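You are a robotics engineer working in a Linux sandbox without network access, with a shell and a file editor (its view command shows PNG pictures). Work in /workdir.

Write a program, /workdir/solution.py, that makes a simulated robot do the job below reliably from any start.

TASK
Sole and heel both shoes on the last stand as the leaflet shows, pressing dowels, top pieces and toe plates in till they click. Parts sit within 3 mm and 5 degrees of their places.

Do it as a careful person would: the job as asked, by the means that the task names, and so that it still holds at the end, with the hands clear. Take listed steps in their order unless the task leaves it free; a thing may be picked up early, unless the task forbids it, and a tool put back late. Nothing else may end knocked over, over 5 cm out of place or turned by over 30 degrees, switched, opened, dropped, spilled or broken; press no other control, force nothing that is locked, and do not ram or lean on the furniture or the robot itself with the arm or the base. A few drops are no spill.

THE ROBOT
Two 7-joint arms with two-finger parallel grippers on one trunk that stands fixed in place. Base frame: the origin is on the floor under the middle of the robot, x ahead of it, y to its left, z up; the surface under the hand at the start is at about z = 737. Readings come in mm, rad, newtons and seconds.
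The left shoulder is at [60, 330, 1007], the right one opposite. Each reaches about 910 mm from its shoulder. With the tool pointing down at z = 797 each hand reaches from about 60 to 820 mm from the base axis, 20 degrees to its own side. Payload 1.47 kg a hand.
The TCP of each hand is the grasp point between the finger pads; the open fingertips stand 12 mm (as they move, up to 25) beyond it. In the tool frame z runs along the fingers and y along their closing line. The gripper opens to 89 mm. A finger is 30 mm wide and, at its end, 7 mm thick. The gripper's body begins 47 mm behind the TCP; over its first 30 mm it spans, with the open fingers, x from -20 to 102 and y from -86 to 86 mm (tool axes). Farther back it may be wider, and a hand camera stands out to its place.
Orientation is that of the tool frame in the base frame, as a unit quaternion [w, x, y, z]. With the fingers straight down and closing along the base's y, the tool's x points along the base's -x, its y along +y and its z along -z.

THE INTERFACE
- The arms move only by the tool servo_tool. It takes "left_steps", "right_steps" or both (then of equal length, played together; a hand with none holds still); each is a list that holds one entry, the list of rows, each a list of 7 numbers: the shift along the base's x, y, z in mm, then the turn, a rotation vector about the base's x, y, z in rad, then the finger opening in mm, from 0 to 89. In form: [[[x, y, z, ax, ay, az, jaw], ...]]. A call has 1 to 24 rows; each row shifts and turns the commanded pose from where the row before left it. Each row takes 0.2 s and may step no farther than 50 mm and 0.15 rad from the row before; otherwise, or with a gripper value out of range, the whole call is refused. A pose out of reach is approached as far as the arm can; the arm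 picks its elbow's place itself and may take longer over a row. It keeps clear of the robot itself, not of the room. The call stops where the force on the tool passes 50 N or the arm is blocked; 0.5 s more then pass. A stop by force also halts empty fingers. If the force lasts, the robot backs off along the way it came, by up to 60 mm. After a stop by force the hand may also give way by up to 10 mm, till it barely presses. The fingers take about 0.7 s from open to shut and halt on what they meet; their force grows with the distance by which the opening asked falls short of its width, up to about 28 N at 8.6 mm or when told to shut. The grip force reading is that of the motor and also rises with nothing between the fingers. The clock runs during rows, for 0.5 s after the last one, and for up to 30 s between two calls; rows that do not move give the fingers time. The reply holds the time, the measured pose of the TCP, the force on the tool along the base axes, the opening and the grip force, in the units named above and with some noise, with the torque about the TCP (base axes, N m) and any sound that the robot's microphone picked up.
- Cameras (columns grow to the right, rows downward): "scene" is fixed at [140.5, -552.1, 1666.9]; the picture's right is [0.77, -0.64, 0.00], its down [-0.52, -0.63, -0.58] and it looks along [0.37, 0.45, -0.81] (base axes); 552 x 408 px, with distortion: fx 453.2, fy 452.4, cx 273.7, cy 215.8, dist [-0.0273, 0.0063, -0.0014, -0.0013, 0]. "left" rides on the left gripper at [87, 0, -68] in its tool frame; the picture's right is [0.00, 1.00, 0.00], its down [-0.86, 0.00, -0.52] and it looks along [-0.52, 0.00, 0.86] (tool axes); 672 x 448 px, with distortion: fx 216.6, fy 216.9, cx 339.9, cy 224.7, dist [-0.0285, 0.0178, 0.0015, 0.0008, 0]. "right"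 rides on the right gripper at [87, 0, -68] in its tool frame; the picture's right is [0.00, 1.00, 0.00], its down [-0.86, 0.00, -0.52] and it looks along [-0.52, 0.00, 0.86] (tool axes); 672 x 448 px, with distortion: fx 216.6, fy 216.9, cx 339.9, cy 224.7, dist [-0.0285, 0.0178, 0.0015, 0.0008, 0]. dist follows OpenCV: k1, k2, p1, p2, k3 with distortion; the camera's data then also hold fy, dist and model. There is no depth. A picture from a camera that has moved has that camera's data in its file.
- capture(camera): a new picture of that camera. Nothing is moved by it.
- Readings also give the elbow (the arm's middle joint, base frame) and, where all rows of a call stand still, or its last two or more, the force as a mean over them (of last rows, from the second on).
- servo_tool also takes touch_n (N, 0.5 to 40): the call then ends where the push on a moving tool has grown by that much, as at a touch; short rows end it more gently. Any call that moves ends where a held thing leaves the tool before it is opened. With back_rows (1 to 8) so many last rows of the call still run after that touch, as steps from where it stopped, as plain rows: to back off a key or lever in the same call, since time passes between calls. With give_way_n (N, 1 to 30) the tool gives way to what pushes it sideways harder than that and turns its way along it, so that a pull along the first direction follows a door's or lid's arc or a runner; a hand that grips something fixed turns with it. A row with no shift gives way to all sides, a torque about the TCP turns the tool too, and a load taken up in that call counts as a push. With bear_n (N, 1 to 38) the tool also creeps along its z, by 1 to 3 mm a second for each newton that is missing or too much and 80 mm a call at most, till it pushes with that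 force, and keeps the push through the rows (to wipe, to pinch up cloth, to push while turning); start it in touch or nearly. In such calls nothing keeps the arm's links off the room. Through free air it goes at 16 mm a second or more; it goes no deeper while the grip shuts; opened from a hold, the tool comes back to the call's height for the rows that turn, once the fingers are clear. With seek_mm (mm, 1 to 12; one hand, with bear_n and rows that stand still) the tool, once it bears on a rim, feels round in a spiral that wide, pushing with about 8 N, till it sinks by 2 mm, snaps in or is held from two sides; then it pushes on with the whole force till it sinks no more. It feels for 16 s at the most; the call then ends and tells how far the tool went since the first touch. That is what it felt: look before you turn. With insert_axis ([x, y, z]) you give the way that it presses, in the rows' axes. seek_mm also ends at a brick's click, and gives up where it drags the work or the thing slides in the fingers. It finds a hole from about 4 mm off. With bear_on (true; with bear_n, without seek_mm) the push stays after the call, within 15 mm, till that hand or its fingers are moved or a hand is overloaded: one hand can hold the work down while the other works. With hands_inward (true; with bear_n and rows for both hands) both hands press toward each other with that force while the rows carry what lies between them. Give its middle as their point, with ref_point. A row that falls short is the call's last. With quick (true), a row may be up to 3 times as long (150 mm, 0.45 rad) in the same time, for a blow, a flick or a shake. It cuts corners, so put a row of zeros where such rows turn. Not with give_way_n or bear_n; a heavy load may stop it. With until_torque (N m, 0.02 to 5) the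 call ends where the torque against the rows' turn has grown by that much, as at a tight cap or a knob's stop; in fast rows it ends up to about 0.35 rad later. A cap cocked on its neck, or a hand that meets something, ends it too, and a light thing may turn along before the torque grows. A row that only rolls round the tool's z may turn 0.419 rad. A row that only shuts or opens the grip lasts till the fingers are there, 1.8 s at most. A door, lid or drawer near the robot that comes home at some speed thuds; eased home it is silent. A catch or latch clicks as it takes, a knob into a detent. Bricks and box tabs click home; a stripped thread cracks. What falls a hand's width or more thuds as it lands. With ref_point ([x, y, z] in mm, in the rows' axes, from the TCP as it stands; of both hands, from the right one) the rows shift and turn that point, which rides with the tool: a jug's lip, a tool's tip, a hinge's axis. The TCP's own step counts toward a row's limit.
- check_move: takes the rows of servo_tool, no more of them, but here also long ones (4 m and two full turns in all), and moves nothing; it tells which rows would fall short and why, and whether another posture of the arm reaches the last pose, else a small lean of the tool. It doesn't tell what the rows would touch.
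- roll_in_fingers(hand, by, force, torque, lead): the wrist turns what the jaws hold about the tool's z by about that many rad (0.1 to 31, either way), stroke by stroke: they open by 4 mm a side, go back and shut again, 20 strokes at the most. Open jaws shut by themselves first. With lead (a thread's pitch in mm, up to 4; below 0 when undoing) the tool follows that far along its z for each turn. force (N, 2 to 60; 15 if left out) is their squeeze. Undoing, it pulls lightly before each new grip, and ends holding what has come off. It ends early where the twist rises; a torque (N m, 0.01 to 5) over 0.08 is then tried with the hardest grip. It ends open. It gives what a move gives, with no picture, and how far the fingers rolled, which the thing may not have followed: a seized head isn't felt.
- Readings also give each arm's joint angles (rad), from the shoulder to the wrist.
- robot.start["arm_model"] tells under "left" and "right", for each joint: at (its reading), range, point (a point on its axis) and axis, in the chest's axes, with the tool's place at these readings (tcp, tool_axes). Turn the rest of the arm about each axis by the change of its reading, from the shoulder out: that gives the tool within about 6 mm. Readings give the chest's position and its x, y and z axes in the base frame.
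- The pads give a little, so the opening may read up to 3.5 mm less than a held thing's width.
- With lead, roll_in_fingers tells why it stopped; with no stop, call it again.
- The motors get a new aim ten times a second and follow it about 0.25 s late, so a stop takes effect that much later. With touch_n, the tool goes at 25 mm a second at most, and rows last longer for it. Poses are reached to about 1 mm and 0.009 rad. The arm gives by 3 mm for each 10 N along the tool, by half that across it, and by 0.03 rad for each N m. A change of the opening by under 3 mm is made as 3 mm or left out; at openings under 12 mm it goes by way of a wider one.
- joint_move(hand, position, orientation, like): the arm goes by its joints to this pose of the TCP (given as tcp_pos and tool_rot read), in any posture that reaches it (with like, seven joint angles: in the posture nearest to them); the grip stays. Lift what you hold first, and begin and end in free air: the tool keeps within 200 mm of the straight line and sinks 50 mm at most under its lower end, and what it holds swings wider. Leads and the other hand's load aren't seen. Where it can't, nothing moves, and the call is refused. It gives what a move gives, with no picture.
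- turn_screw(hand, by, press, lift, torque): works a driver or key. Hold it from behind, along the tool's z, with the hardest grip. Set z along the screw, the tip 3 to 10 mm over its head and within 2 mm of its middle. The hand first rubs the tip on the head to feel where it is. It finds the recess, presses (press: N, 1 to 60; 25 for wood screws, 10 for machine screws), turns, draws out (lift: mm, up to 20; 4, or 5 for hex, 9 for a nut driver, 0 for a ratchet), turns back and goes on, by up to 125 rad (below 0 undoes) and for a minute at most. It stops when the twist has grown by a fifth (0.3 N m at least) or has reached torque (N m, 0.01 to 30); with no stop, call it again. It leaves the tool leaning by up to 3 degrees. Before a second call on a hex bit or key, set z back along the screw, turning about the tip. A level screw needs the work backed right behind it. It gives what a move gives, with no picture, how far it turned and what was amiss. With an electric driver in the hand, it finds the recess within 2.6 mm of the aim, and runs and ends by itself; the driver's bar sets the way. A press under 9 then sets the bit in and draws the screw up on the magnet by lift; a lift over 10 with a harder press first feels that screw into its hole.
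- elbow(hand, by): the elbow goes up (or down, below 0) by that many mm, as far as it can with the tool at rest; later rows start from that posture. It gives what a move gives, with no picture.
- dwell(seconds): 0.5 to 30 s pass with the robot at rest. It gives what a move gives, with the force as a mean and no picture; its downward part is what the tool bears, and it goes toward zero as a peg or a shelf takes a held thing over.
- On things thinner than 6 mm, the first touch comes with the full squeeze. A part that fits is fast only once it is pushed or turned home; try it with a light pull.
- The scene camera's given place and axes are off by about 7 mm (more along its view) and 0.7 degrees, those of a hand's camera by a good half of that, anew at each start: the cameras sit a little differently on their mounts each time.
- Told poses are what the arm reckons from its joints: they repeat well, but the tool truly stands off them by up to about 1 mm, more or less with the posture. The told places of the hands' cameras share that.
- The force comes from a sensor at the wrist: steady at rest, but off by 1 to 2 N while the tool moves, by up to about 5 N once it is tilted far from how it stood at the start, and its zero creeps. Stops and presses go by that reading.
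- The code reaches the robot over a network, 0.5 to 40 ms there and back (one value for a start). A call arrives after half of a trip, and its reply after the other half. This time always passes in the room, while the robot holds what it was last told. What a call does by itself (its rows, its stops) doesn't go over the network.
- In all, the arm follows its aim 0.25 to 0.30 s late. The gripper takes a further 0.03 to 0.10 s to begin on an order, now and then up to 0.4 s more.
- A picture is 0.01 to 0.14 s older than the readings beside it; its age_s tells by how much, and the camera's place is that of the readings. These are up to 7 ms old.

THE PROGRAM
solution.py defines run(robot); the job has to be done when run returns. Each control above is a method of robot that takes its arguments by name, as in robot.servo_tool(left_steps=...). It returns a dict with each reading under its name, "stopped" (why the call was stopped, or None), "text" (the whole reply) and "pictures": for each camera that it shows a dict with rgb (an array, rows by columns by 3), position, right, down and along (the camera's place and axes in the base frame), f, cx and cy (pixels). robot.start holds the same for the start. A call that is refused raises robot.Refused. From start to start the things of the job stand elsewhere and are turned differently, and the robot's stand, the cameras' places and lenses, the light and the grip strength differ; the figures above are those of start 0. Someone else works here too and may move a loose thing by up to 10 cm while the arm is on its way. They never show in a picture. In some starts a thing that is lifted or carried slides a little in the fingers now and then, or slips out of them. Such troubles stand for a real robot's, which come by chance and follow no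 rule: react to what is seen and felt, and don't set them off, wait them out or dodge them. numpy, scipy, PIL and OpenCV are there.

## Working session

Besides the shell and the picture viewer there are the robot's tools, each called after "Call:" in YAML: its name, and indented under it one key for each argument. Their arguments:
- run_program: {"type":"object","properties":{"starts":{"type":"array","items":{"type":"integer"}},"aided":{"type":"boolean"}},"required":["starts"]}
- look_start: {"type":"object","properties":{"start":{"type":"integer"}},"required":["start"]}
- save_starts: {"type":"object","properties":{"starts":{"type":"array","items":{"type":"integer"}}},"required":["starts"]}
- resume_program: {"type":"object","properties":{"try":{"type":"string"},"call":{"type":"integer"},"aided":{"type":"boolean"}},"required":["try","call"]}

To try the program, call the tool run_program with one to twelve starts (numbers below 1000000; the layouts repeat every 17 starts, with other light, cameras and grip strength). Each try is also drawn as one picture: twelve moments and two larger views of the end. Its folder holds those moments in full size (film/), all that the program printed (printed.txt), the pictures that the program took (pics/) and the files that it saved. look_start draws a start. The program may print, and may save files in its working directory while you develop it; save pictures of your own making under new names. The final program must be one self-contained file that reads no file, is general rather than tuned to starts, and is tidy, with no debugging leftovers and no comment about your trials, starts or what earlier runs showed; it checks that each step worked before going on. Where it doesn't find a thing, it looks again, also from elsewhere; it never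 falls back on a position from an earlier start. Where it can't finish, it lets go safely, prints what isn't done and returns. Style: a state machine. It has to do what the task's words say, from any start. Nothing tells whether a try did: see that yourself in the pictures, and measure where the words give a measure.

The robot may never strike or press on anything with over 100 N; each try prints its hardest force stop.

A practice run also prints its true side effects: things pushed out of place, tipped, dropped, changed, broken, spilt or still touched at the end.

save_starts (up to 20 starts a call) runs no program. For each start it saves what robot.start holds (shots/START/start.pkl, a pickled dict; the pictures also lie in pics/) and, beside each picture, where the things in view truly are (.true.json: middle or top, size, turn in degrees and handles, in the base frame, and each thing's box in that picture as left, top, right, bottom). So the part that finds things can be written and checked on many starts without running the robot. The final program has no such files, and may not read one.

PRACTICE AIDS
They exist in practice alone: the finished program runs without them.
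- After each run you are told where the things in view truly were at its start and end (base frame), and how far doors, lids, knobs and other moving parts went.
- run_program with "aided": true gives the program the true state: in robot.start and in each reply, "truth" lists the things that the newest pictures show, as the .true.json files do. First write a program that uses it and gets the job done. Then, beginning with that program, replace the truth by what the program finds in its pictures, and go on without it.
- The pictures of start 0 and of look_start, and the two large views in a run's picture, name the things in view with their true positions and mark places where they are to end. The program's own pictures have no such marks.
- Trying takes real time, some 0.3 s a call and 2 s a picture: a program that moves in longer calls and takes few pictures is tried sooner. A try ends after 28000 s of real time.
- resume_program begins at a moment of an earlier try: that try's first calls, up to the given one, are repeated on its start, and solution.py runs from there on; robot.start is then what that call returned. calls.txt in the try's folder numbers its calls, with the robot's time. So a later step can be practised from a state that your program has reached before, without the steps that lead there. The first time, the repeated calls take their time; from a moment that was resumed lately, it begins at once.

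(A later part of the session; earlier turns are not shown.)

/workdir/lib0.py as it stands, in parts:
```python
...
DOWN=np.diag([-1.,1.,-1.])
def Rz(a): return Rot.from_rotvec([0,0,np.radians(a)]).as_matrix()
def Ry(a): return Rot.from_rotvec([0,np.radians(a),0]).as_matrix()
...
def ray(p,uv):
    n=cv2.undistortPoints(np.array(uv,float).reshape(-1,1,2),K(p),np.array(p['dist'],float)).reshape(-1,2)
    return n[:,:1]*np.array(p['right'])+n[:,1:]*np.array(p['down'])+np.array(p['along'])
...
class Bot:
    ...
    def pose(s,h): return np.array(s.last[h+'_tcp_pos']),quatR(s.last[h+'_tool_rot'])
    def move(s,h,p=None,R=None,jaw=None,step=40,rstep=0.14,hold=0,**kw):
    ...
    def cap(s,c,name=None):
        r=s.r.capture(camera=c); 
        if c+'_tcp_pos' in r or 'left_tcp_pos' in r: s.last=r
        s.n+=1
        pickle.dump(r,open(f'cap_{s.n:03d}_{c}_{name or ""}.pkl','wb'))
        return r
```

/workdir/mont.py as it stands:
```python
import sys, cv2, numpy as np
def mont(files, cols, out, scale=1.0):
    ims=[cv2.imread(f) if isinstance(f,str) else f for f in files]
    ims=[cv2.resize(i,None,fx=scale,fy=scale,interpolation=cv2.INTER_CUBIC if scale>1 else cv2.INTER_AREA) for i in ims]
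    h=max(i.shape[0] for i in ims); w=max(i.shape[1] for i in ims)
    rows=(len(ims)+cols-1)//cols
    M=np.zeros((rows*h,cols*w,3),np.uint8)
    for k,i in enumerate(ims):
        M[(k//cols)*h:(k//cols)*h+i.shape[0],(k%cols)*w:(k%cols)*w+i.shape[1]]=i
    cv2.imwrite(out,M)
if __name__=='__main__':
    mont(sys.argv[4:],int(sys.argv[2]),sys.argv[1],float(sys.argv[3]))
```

View /workdir/runs/002_start0/film.png

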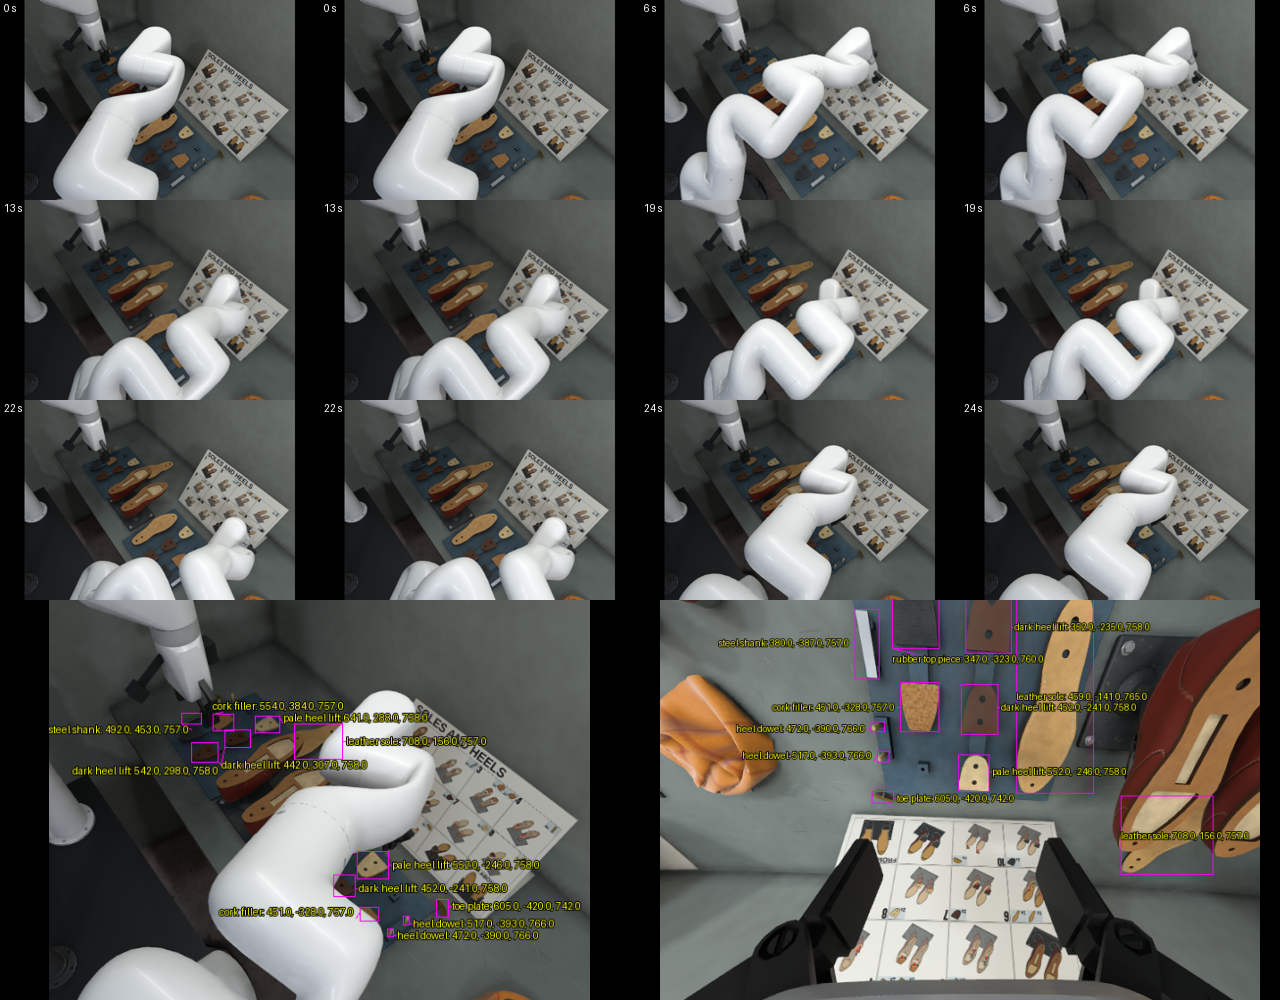

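```bash
cd /workdir; python3 - <<'E'
exec(open('/workdir/lib0.py').read())
from mont import mont
import glob
fs=sorted(glob.glob('runs/002_start0/cap_*right*.pkl'))[1:]
order=[0,1,2,3,7,6,5,4,8,9,10,11]
ims=[]
for i in order:
    p=pickle.load(open(fs[i],'rb'))['pictures']['right']
    im=p['rgb'][::-1,::-1,::-1]
    ims.append(im[140:305,245:420].copy())
mont(ims,4,'v/a.png',2.8)
E
```

```text
(no output)
```

View /workdir/v/a.png

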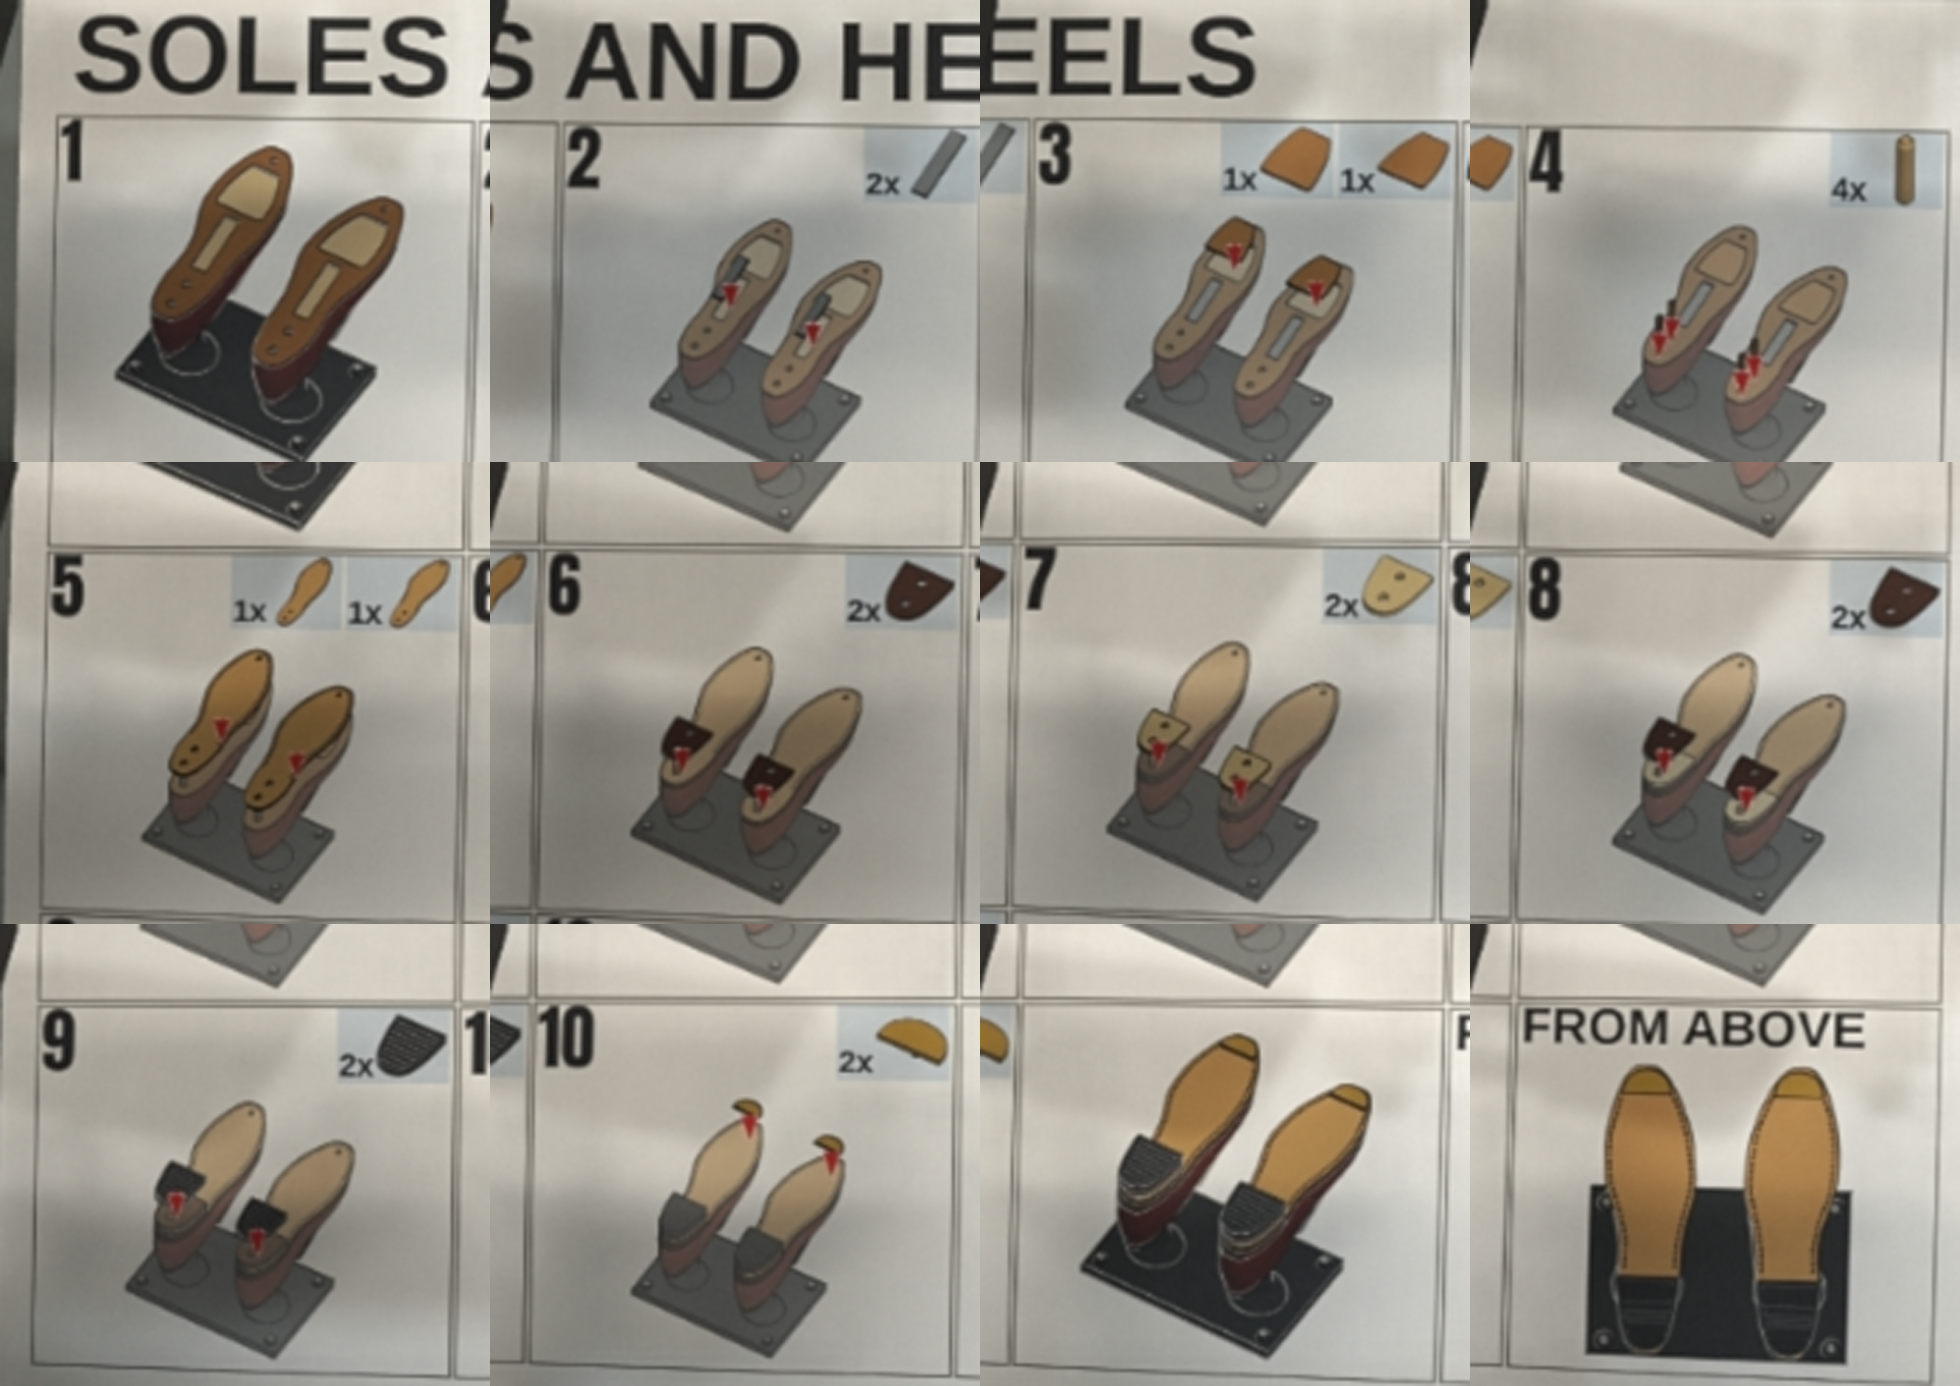

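```bash
cd /workdir; python3 - <<'E'
exec(open('/workdir/lib0.py').read())
d=pickle.load(open('/workdir/shots/0/start.pkl','rb'))
L=d['pictures']['left'];Rr=d['pictures']['right']
def tri(a,ua,b,ub):
    ra=ray(a,ua)[0]; rb=ray(b,ub)[0]
    t=np.linalg.lstsq(np.c_[ra,-rb],b['position']-a['position'],rcond=None)[0]; return a['position']+t[0]*ra,b['position']+t[1]*rb
print(tri(L,[(264,170)],Rr,[(497,152)]))
print(tri(L,[(265,189)],Rr,[(488,177)]))
print(tri(L,[(344,176)],Rr,[(590,159)]))
print(tri(L,[(343,194)],Rr,[(573,185)]))
print(tri(L,[(336,288)],Rr,[(515,289)]))
E
python3 -c "
import cv2
from mont import mont
mont([cv2.imread(f'shots/{s}/pics/000_left.png')[40:360] for s in range(9,17)],3,'v/a.png')
"
```

```text
(array([390.06, -22.06, 863.99]), array([379.47, -22.91, 861.1 ]))
(array([418.46, -24.66, 867.05]), array([410.76, -25.12, 864.16]))
(array([398.79,  95.28, 866.26]), array([388.06,  94.47, 862.67]))
(array([428.  ,  94.03, 864.67]), array([422.34,  93.76, 862.26]))
(array([611.36,  81.65, 885.29]), array([604.4 ,  81.69, 877.73]))
```

View /workdir/v/a.png

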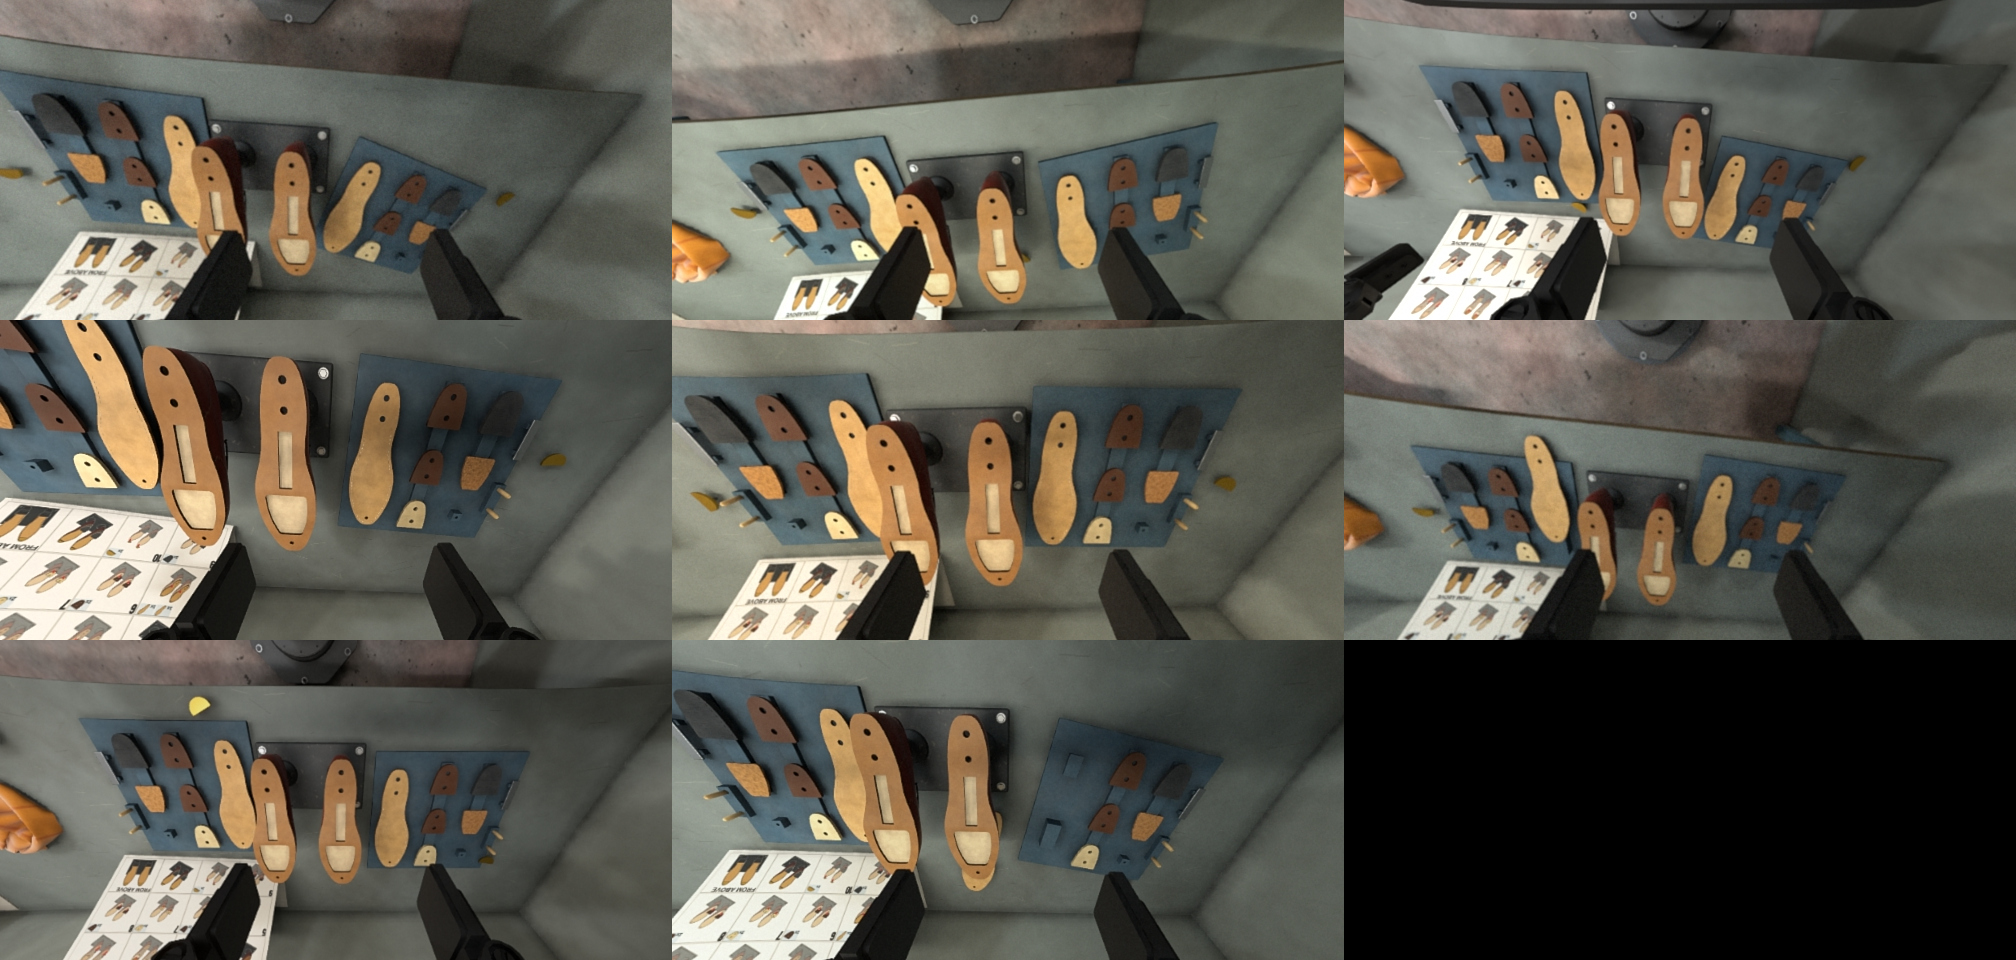

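```bash
cd /workdir; python3 - <<'E'
s=open('lib0.py').read()
s=s.replace("""        if c+'_tcp_pos' in r or 'left_tcp_pos' in r: s.last=r
""","""        r=dict(s.last,**r)
""")
s+='''
    def look(s,h,target,dist,R,name=None):
        """put target on the ray that is 5 deg above the camera axis"""
        cam=np.array([87,0,-68.]); al=np.array([-0.42,0,0.907])
        s.move(h,np.array(target)-R@(cam+dist*al),R,hold=1); return s.cap(h,name)
'''
open('lib0.py','w').write(s)
E
cat > ex2.py <<'E'
def run(robot):
    b=Bot(robot)
    b.move('left',[400,330,1050],DOWN)
    h='right'
    for j in (89,70,55,40,25,12,0):
        b.move(h,[660,-290,960],Ry(-29)@DOWN,jaw=j,hold=3); b.cap(h,f'jaw{j}')
    b.move(h,[500,-290,1000],DOWN,jaw=89)
    for h,sg,ys in (('right',1,-25),('left',-1,90)):
        b.move(h,[500,ys,1020],DOWN); b.cap(h,'shoe')
        for x,z in ((410,905),(470,915),(540,925),(610,925)):
            b.move(h,[x,ys,z],DOWN,hold=1); b.cap(h,'shoe')
        b.move(h,[560,ys,980],DOWN)
        for a in (45,90):
            for x in (580,500,410):
                b.look(h,[x,ys,875],135,Rz(sg*a)@DOWN,'shoe')
        for a in (135,180):
            b.look(h,[500,ys,875],170,Rz(sg*(a-0.1))@DOWN,'shoe')
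        b.move(h,[500,ys,1000],Rz(sg*90)@DOWN)
        b.look(h,[490,ys,860],190,Rz(sg*90)@Ry(-45)@DOWN,'shoeside')
        b.move(h,[450,-sg*300,1020],DOWN)
    h='right'
    for name,t in (('sole',(459,-141,765)),('lift',(352,-235,758)),('pale',(552,-246,758)),('cork',(451,-328,757)),('top',(347,-323,760)),('shank',(380,-387,757)),('dowel',(495,-391,770)),('toe',(605,-420,742))):
        for R in (DOWN,Rz(90)@DOWN,Rz(90)@Ry(-35)@DOWN):
            b.look(h,t,190 if name=='sole' else 150,R,name)
        b.move(h,b.pose(h)[0]+[0,0,50])
    b.move(h,[450,-300,1020],DOWN)
    h='left'
    for name,t in (('cork',(554,384,757)),('sole',(720,156,757))):
        for R in (DOWN,Rz(-90)@DOWN,Rz(-90)@Ry(-35)@DOWN):
            b.look(h,t,260 if name=='sole' else 150,R,name)
        b.move(h,b.pose(h)[0]+[0,0,150])
E
cat lib0.py ex2.py > solution.py
```

```text
(no output)
```

Call:
run_program:
  starts: [0]

```text
start 0: the program ran to its end; ended at 123 s after 149 calls; force stops 0; side effects: none; picture: runs/003_start0/film.png
truly, at the start (base frame, mm): steel shank middle [380.0, -387.0, 757.0], turned -3.0 degrees; cork filler middle [451.0, -328.0, 757.0], turned -3.0 degrees; leather sole middle [459.0, -141.0, 765.0], turned -3.0 degrees; dark heel lift middle [352.0, -235.0, 758.0], turned -3.0 degrees; pale heel lift middle [552.0, -246.0, 758.0], turned -3.0 degrees; dark heel lift middle [452.0, -241.0, 758.0], turned -3.0 degrees; steel shank middle [492.0, 453.0, 757.0], turned -5.0 degrees; cork filler middle [554.0, 384.0, 757.0], turned -5.0 degrees; leather sole middle [708.0, 156.0, 757.0], turned 176.0 degrees; dark heel lift middle [442.0, 307.0, 758.0], turned -5.0 degrees; pale heel lift middle [641.0, 288.0, 758.0], turned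 -5.0 degrees; dark heel lift middle [542.0, 298.0, 758.0], turned -5.0 degrees; heel dowel middle [472.0, -390.0, 766.0], turned -3.0 degrees; heel dowel middle [517.0, -393.0, 766.0], turned -3.0 degrees; rubber top piece middle [347.0, -323.0, 760.0], turned -3.0 degrees; toe plate middle [605.0, -420.0, 742.0], turned -34.0 degrees
truly, at the end (base frame, mm): steel shank middle [380.0, -387.0, 757.0], turned -3.0 degrees; cork filler middle [451.0, -328.0, 757.0], turned -3.0 degrees; leather sole middle [459.0, -141.0, 765.0], turned -3.0 degrees; dark heel lift middle [352.0, -235.0, 758.0], turned -3.0 degrees; pale heel lift middle [552.0, -246.0, 758.0], turned -3.0 degrees; dark heel lift middle [452.0, -241.0, 758.0], turned -3.0 degrees; steel shank middle [492.0, 453.0, 757.0], turned -5.0 degrees; cork filler middle [554.0, 384.0, 757.0], turned -5.0 degrees; leather sole middle [708.0, 156.0, 757.0], turned 176.0 degrees; dark heel lift middle [442.0, 307.0, 758.0], turned -5.0 degrees; pale heel lift middle [641.0, 288.0, 758.0], turned -5.0 degrees; dark heel lift middle [542.0, 298.0, 758.0], turned -5.0 degrees; heel dowel middle [472.0, -390.0, 766.0], turned -3.0 degrees; heel dowel middle [517.0, -393.0, 766.0], turned -3.0 degrees; rubber top piece middle [347.0, -323.0, 760.0], turned -3.0 degrees; toe plate middle [605.0, -420.0, 742.0], turned -34.0 degrees
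88.8 0.0 []
right t 97.1 at [ 392.4 -374.   825.7] err [ 12.4  -11.     0.65] rerr [  0.17  -0.17 -45.33] F [0.0, -0.3, -0.2] open 88.8 0.1 []
right t 97.8 at [ 391.6 -373.2  825.5] err [11.6  33.17 -1.01] rerr [-33.04  13.8  -44.05] F [0.1, -0.3, 0.1] open 88.8 0.1 []
right t 98.8 at [ 391.5 -372.9  876.6] err [-0.1  0.3  1.1] rerr [-0.11 -0.04 -0.  ] F [0.0, -0.4, 0.3] open 88.8 0.1 []
right t 100.7 at [ 519.2 -391.4  837. ] err [ 0.2  -0.4  -1.05] rerr [ 0.23 -0.23  0.23] F [0.2, -0.6, 0.2] open 88.8 0.1 []
right t 102.5 at [ 508.9 -380.6  838.3] err [ 13.9  -13.6    0.25] rerr [  0.08  -0.08 -50.48] F [0.1, -0.3, -0.1] open 88.8 0.0 []
right t 103.2 at [ 509.  -380.7  838.3] err [14.   29.67 -1.21] rerr [-32.67  15.44 -48.97] F [0.1, -0.1, -0.1] open 88.8 0.2 []
right t 104.1 at [ 508.6 -381.2  888.7] err [-0.4 -0.5  0.4] rerr [ 0.04 -0.11 -0.15] F [0.1, -0.3, 0.0] open 88.8 0.0 []
right t 105.9 at [ 629.2 -419.9  809.2] err [ 0.2   0.1  -0.85] rerr [-0.23  0.    0.11] F [0.1, -0.2, 0.3] open 88.8 0.0 []
right t 107.4 at [ 621.3 -412.4  809.9] err [ 16.3  -16.4   -0.15] rerr [  0.     0.17 -61.62] F [-0.2, -0.3, 0.2] open 88.8 0.1 []
right t 108.2 at [ 621.3 -412.5  810.3] err [16.3  26.87 -1.21] rerr [-31.52  18.97 -59.59] F [0.1, -0.3, 0.3] open 88.8 0.1 []
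right t 109.1 at [ 620.7 -411.8  860.1] err [-0.6  0.7 -0.2] rerr [ 0.11  0.03 -0.  ] F [0.2, -0.5, 0.1] open 88.8 0.1 []
right t 111.2 at [ 450.4 -300.  1019.5] err [ 0.4  0.  -0.5] rerr [-0.34  0.11  0.11] F [0.0, 0.1, 0.2] open 88.8 0.1 []
left t 113.3 at [578.3 384.8 824.9] err [ 0.3   0.8  -0.15] rerr [-0.23 -0.23 -0.11] F [0.8, 0.0, -0.7] open 88.8 0.0 []
left t 115.1 at [567.8 373.1 825. ] err [13.8  13.1  -0.05] rerr [-0.08 -0.08 53.17] F [0.4, 0.1, 0.1] open 88.8 0.1 []
left t 115.8 at [567.9 372.8 825. ] err [ 13.9  -30.57  -1.51] rerr [32.25 16.22 51.45] F [0.4, 0.0, -0.1] open 88.8 0.0 []
left t 117.1 at [567.3 372.3 975.2] err [-0.6 -0.5  0.2] rerr [0. 0. 0.] F [0.5, 0.1, -0.4] open 88.8 0.0 []
left t 119.4 at [697.7 156.  924.4] err [-0.1   0.   -0.42] rerr [-0.11  0.23  0.  ] F [0.7, -0.2, -0.4] open 88.8 0.1 []
left t 121.1 at [706.4 165.4 924.3] err [-13.6  -12.8   -0.52] rerr [-0.08  0.08 54.25] F [-0.2, 0.1, -0.2] open 88.8 0.0 []
left t 121.9 at [705.9 166.8 924.4] err [ -14.1  -103.64   42.66] rerr [31.81 16.55 52.48] F [0.6, 0.3, -0.2] open 88.8 0.0 []
left t 122.6 at [706.  167.2 929.5] err [   0.1    0.4 -144.9] rerr [ 0.11 -0.04  0.  ] F [0.3, -0.2, -0.4] open 88.8 0.0 []
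```

```bash
cd /workdir; cut -c1-130 runs/003_start0/printed.txt | sed -n 9,48p; python3 - <<'E'
import pickle,glob
fs=sorted(glob.glob('/workdir/runs/003_start0/cap*'))
for f in fs[-2:]:
    r=pickle.load(open(f,'rb')); print({k:v for k,v in r.items() if k not in('pictures',) and not k.startswith('right')})
E
```

```text
right t 14.7 at [ 499.  -289.7 1000.5] err [-1.   0.3  0.5] rerr [ 0.11 -0.57 -0.11] F [-0.4, -0.2, 0.1] open 88.8 0.1 []
right t 16.6 at [ 500.6  -24.6 1019.4] err [ 0.6  0.4 -0.6] rerr [-0.23  0.34 -0.11] F [0.0, -0.6, -0.4] open 88.8 0.1 []
right t 18.1 at [408.8 -25.6 904.7] err [-1.2 -0.6 -0.3] rerr [0.23 0.23 0.46] F [0.1, -0.3, 0.0] open 88.8 0.1 []
right t 19.3 at [470.8 -24.7 914.7] err [ 0.8  0.3 -0.3] rerr [-0.11 -0.11  0.11] F [-0.1, -0.4, 0.2] open 88.8 0.0 []
right t 20.4 at [539.9 -24.7 925.2] err [-0.1  0.3  0.2] rerr [ 0.   -0.23 -0.23] F [0.2, -0.2, 0.1] open 88.8 0.1 []
right t 21.6 at [610.2 -25.7 924.9] err [ 0.2 -0.7 -0.1] rerr [-0.11  0.34 -0.23] F [0.1, -0.2, 0.0] open 88.8 0.0 []
right t 22.6 at [559.6 -24.8 980.1] err [-0.4  0.2  0.1] rerr [ 0.34 -0.11  0.34] F [0.3, -0.2, 0.4] open 88.8 0.0 []
right t 24.7 at [602.4  -4.5 930.1] err [ 0.97 -0.93  0.65] rerr [-0.27 -0.24 -0.23] F [0.0, -0.2, 0.0] open 88.8 0.1 []
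right t 26.1 at [520.5  -2.6 929.2] err [-0.93  0.97 -0.25] rerr [ 0.11  0.04 -0.23] F [0.3, -0.3, 0.2] open 88.8 0.0 []
right t 27.4 at [431.6  -4.  929.2] err [ 0.17 -0.43 -0.25] rerr [0.11 0.04 0.18] F [0.2, -0.4, 0.0] open 88.8 0.1 []
right t 28.8 at [520.8   1.3 928.7] err [-59.2   -4.    -0.75] rerr [  0.08   0.08 -18.14] F [-0.1, 0.2, 0.1] open 88.8 0.0 []
right t 29.6 at [520.3   0.7 928.8] err [20.3  -4.6  -0.65] rerr [  0.08   0.08 -18.14] F [0.1, -0.1, -0.1] open 88.8 0.0 []
right t 30.3 at [496.2   0.4 927.8] err [86.2  -4.9  -1.65] rerr [ -0.08   0.24 -14.29] F [-0.1, 0.1, 0.0] open 88.8 0.1 []
right t 31.1 at [496.2   0.7 927.8] err [  7.21  14.65 -33.39] rerr [ -0.18   0.2  -59.19] F [-0.1, 0.0, -0.1] open 88.8 0.1 []
right t 31.8 at [496.2   0.7 927.8] err [ 11.8   25.67 -33.39] rerr [  -0.26    0.13 -104.19] F [0.0, -0.1, -0.1] open 88.8 0.0 []
right t 32.5 at [496.2   0.7 927.8] err [ -3.8  25.7 -72.2] rerr [ -0.08   0.24 -14.29] F [-0.1, -0.1, 0.0] open 88.8 0.0 []
right t 33.3 at [495.7  -0.9 927.7] err [  5.7   92.78 -11.16] rerr [-44.03   5.99 -13.38] F [0.4, -0.2, 0.0] open 88.8 0.0 []
right t 35.8 at [ 449.5 -299.5 1019.5] err [-0.5  0.5 -0.5] rerr [0.   0.23 0.  ] F [-0.2, -0.1, 0.1] open 88.8 0.0 []
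left t 38.6 at [ 499.9   90.7 1020.4] err [-0.1  0.7  0.4] rerr [ 0.   -0.11  0.34] F [0.3, -0.5, 0.0] open 88.8 0.0 []
left t 41.0 at [410.1  88.4 905.4] err [ 0.1 -1.6  0.4] rerr [ 0.11  0.   -0.23] F [0.2, -0.3, -0.1] open 88.8 0.0 []
left t 42.1 at [470.4  90.8 914.7] err [ 0.4  0.8 -0.3] rerr [ 0.11  0.11 -0.23] F [0.4, 0.1, -0.5] open 88.8 0.1 []
left t 43.2 at [540.1  89.8 924.7] err [ 0.1 -0.2 -0.3] rerr [-0.23 -0.11  0.34] F [0.0, -0.3, -0.2] open 88.8 0.1 []
left t 44.4 at [609.4  89.8 924.3] err [-0.6 -0.2 -0.7] rerr [ 0.    0.23 -0.11] F [0.2, -0.2, -0.8] open 88.8 0.0 []
left t 45.5 at [560.   90.2 981. ] err [0.  0.2 1. ] rerr [-0.11 -0.23  0.  ] F [0.7, -0.2, 0.1] open 88.8 0.0 []
left t 48.2 at [601.3  67.9 929.4] err [-0.13 -0.67 -0.05] rerr [ 0.11 -0.04  0.23] F [0.6, -0.6, -0.2] open 88.8 0.0 []
left t 49.5 at [521.1  68.7 928.5] err [-0.33  0.13 -0.95] rerr [0.09 0.21 0.08] F [0.2, -0.2, 0.0] open 88.8 0.1 []
left t 50.8 at [430.9  68.6 930.3] err [-0.53  0.03  0.85] rerr [ 0.    0.   -0.03] F [0.6, -0.3, -0.7] open 88.8 0.1 []
left t 53.0 at [513.8  63.8 929.7] err [-66.2    4.1    0.25] rerr [-0.08 -0.08 19.95] F [0.4, -0.5, -0.2] open 88.8 0.1 []
left t 54.5 at [512.9  64.4 930.2] err [12.9   4.7   0.75] rerr [-0.24 -0.24 18.96] F [0.2, -0.2, 0.4] open 88.8 0.1 []
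left t 55.2 at [509.5  64.9 928.8] err [99.5   5.2  -0.65] rerr [-0.08 -0.24 18.3 ] F [0.5, -0.2, -0.1] open 88.8 0.1 []
left t 56.0 at [509.5  64.9 928.8] err [ 20.51 -14.05 -32.39] rerr [-0.11 -0.05 63.29] F [0.5, -0.1, -0.1] open 88.8 0.0 []
left t 56.7 at [509.5  64.9 928.8] err [ 25.1  -25.07 -32.39] rerr [ -0.13  -0.   108.29] F [0.5, 0.0, -0.3] open 88.8 0.1 []
left t 57.4 at [509.5  64.9 928.8] err [  9.5 -25.1 -71.2] rerr [-0.08 -0.08 18.39] F [0.4, -0.1, -0.2] open 88.8 0.0 []
left t 58.2 at [509.3  66.4 927.9] err [ 19.3  -92.28 -10.96] rerr [44.2   7.45 17.33] F [0.3, -0.1, -0.1] open 88.8 0.0 []
left t 60.5 at [ 448.6  300.3 1019.8] err [-1.4  0.3 -0.2] rerr [0.23 0.   0.  ] F [0.4, -0.4, -0.3] open 88.8 0.1 []
right t 62.5 at [ 466.4 -141.2  869.6] err [ 0.2  -0.2   0.27] rerr [ 0.    0.23 -0.23] F [0.0, -0.4, 0.2] open 88.8 0.1 []
right t 65.2 at [ 460.3 -135.4  869. ] err [ 1.3  -1.6  -0.33] rerr [  0.33   0.16 -16.83] F [0.1, -0.2, 0.1] open 88.8 0.1 []
right t 65.9 at [ 460.4 -135.6  869. ] err [ 1.4  59.34 14.41] rerr [-34.5    5.42 -16.38] F [0.1, -0.1, 0.2] open 88.8 0.0 []
right t 66.9 at [ 461.  -135.8  919.5] err [ 0.6 -0.2  0.5] rerr [ 0.07 -0.09 -0.  ] F [0.3, 0.0, 0.1] open 88.8 0.0 []
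right t 69.6 at [ 375.7 -234.7  826.5] err [-0.3   0.3   0.45] rerr [-0.11 -0.23  0.  ] F [0.1, 0.1, 0.2] open 88.8 0.0 []
{'stopped': None, 'text': 'taken', 'clock': 121.1, 'left_tcp_pos': [706.4, 165.4, 924.3], 'left_tool_rot': [0.0, 0.307, 0.952, -0.001], 'left_contact_force': [-0.2, 0.1, -0.2], 'left_ft_torque': [-0.02, -0.03, 0.0], 'left_opening': 88.8, 'left_grip_force': 0.0, 'left_joint angles': [-0.298, 1.408, 1.834, 0.979, -1.578, 1.88, -3.065], 'left_elbow': [349.0, 366.3, 1068.1], 'left hand out of reach, approached as far as the arm can': 'row 6 (row 6: joint 7 at its end (1 is at the shoulder); short by 3.0 mm and 0.14 rad)', "left joints allow a turn about the tool's z of": [0.0, -6.109], 'chest position': [0.1, -0.0, 1007.0], 'chest axes': [[1.0, 0.0, 0.0], [0.0, 1.0, 0.0], [0.0, 0.0, 1.0]], 'taken': ''}
{'stopped': None, 'text': 'taken', 'clock': 121.9, 'left_tcp_pos': [705.9, 166.8, 924.4], 'left_tool_rot': [0.003, 0.307, 0.952, -0.003], 'left_contact_force': [0.6, 0.3, -0.2], 'left_ft_torque': [-0.05, 0.09, 0.0], 'left_opening': 88.8, 'left_grip_force': 0.0, 'left_joint angles': [-0.316, 1.414, 1.838, 1.004, -1.576, 1.873, -3.058], 'left_elbow': [349.1, 371.0, 1066.9], 'left hand out of reach, approached as far as the arm can': 'row 1 (row 1: joint 7 at its end (1 is at the shoulder); short by 12.0 mm and 0.14 rad)', "left joints allow a turn about the tool's z of": [0.0, -6.109], 'chest position': [0.1, -0.0, 1007.0], 'chest axes': [[1.0, 0.0, 0.0], [0.0, 1.0, 0.0], [0.0, 0.0, 1.0]], 'taken': ''}
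```

```bash
cd /workdir; ls runs/003_start0/ | grep cap | tr '\n' ' '; cat > show.py <<'E'
import sys,glob,pickle,cv2
from mont import mont
def load(run,n):
    f=glob.glob(f'runs/{run}*/cap_{int(n):03d}*')[0]; r=pickle.load(open(f,'rb')); return r
if __name__=='__main__':
    run=sys.argv[1]; cols=int(sys.argv[2]); sc=float(sys.argv[3])
    ims=[]
    for n in sys.argv[4:]:
        r=load(run,n); im=list(r['pictures'].values())[0]['rgb'][:,:,::-1].copy(); cv2.putText(im,n,(5,20),0,0.7,(0,255,255),2); ims.append(im)
    mont(ims,cols,'v/a.png',sc)
E
python3 show.py 003 3 1 1 3 6 9 10 11 12 14 16
```

```text
cap_001_right_jaw89.pkl cap_002_right_jaw70.pkl cap_003_right_jaw55.pkl cap_004_right_jaw40.pkl cap_005_right_jaw25.pkl cap_006_right_jaw12.pkl cap_007_right_jaw0.pkl cap_008_right_shoe.pkl cap_009_right_shoe.pkl cap_010_right_shoe.pkl cap_011_right_shoe.pkl cap_012_right_shoe.pkl cap_013_right_shoe.pkl cap_014_right_shoe.pkl cap_015_right_shoe.pkl cap_016_right_shoe.pkl cap_017_right_shoe.pkl cap_018_right_shoe.pkl cap_019_right_shoe.pkl cap_020_right_shoe.pkl cap_021_right_shoeside.pkl cap_022_left_shoe.pkl cap_023_left_shoe.pkl cap_024_left_shoe.pkl cap_025_left_shoe.pkl cap_026_left_shoe.pkl cap_027_left_shoe.pkl cap_028_left_shoe.pkl cap_029_left_shoe.pkl cap_030_left_shoe.pkl cap_031_left_shoe.pkl cap_032_left_shoe.pkl cap_033_left_shoe.pkl cap_034_left_shoe.pkl cap_035_left_shoeside.pkl cap_036_right_sole.pkl cap_037_right_sole.pkl cap_038_right_sole.pkl cap_039_right_lift.pkl cap_040_right_lift.pkl cap_041_right_lift.pkl cap_042_right_pale.pkl cap_043_right_pale.pkl cap_044_right_pale.pkl cap_045_right_cork.pkl cap_046_right_cork.pkl cap_047_right_cork.pkl cap_048_right_top.pkl cap_049_right_top.pkl cap_050_right_top.pkl cap_051_right_shank.pkl cap_052_right_shank.pkl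 cap_053_right_shank.pkl cap_054_right_dowel.pkl cap_055_right_dowel.pkl cap_056_right_dowel.pkl cap_057_right_toe.pkl cap_058_right_toe.pkl cap_059_right_toe.pkl cap_060_left_cork.pkl cap_061_left_cork.pkl cap_062_left_cork.pkl cap_063_left_sole.pkl cap_064_left_sole.pkl cap_065_left_sole.pkl 
```

View /workdir/v/a.png

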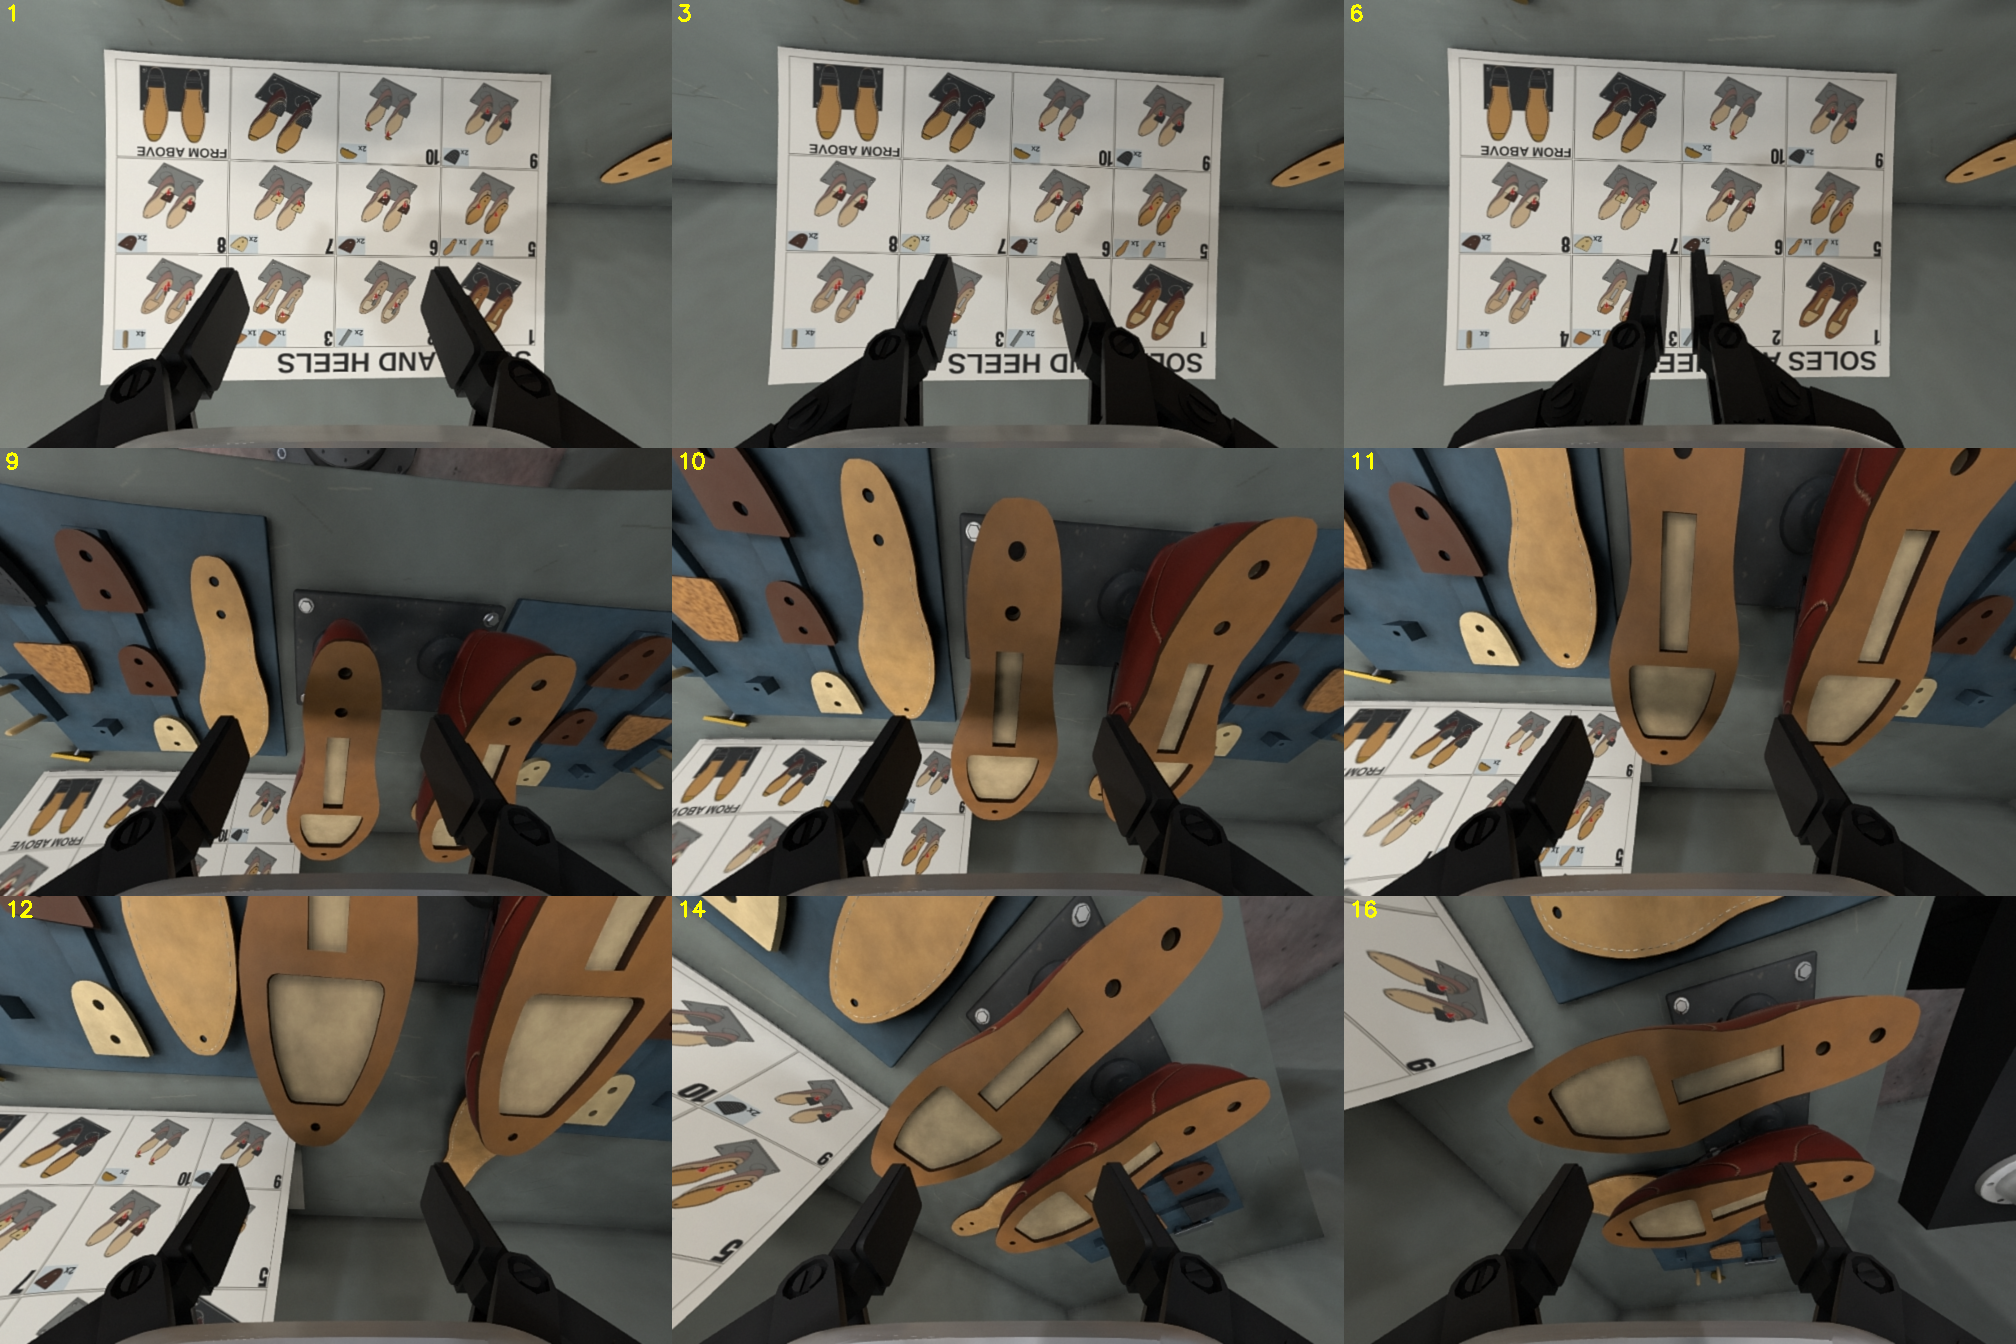

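```bash
cd /workdir; python3 show.py 003 3 1 37 40 45 48 52 54 57 58 63
```

```text
(no output)
```

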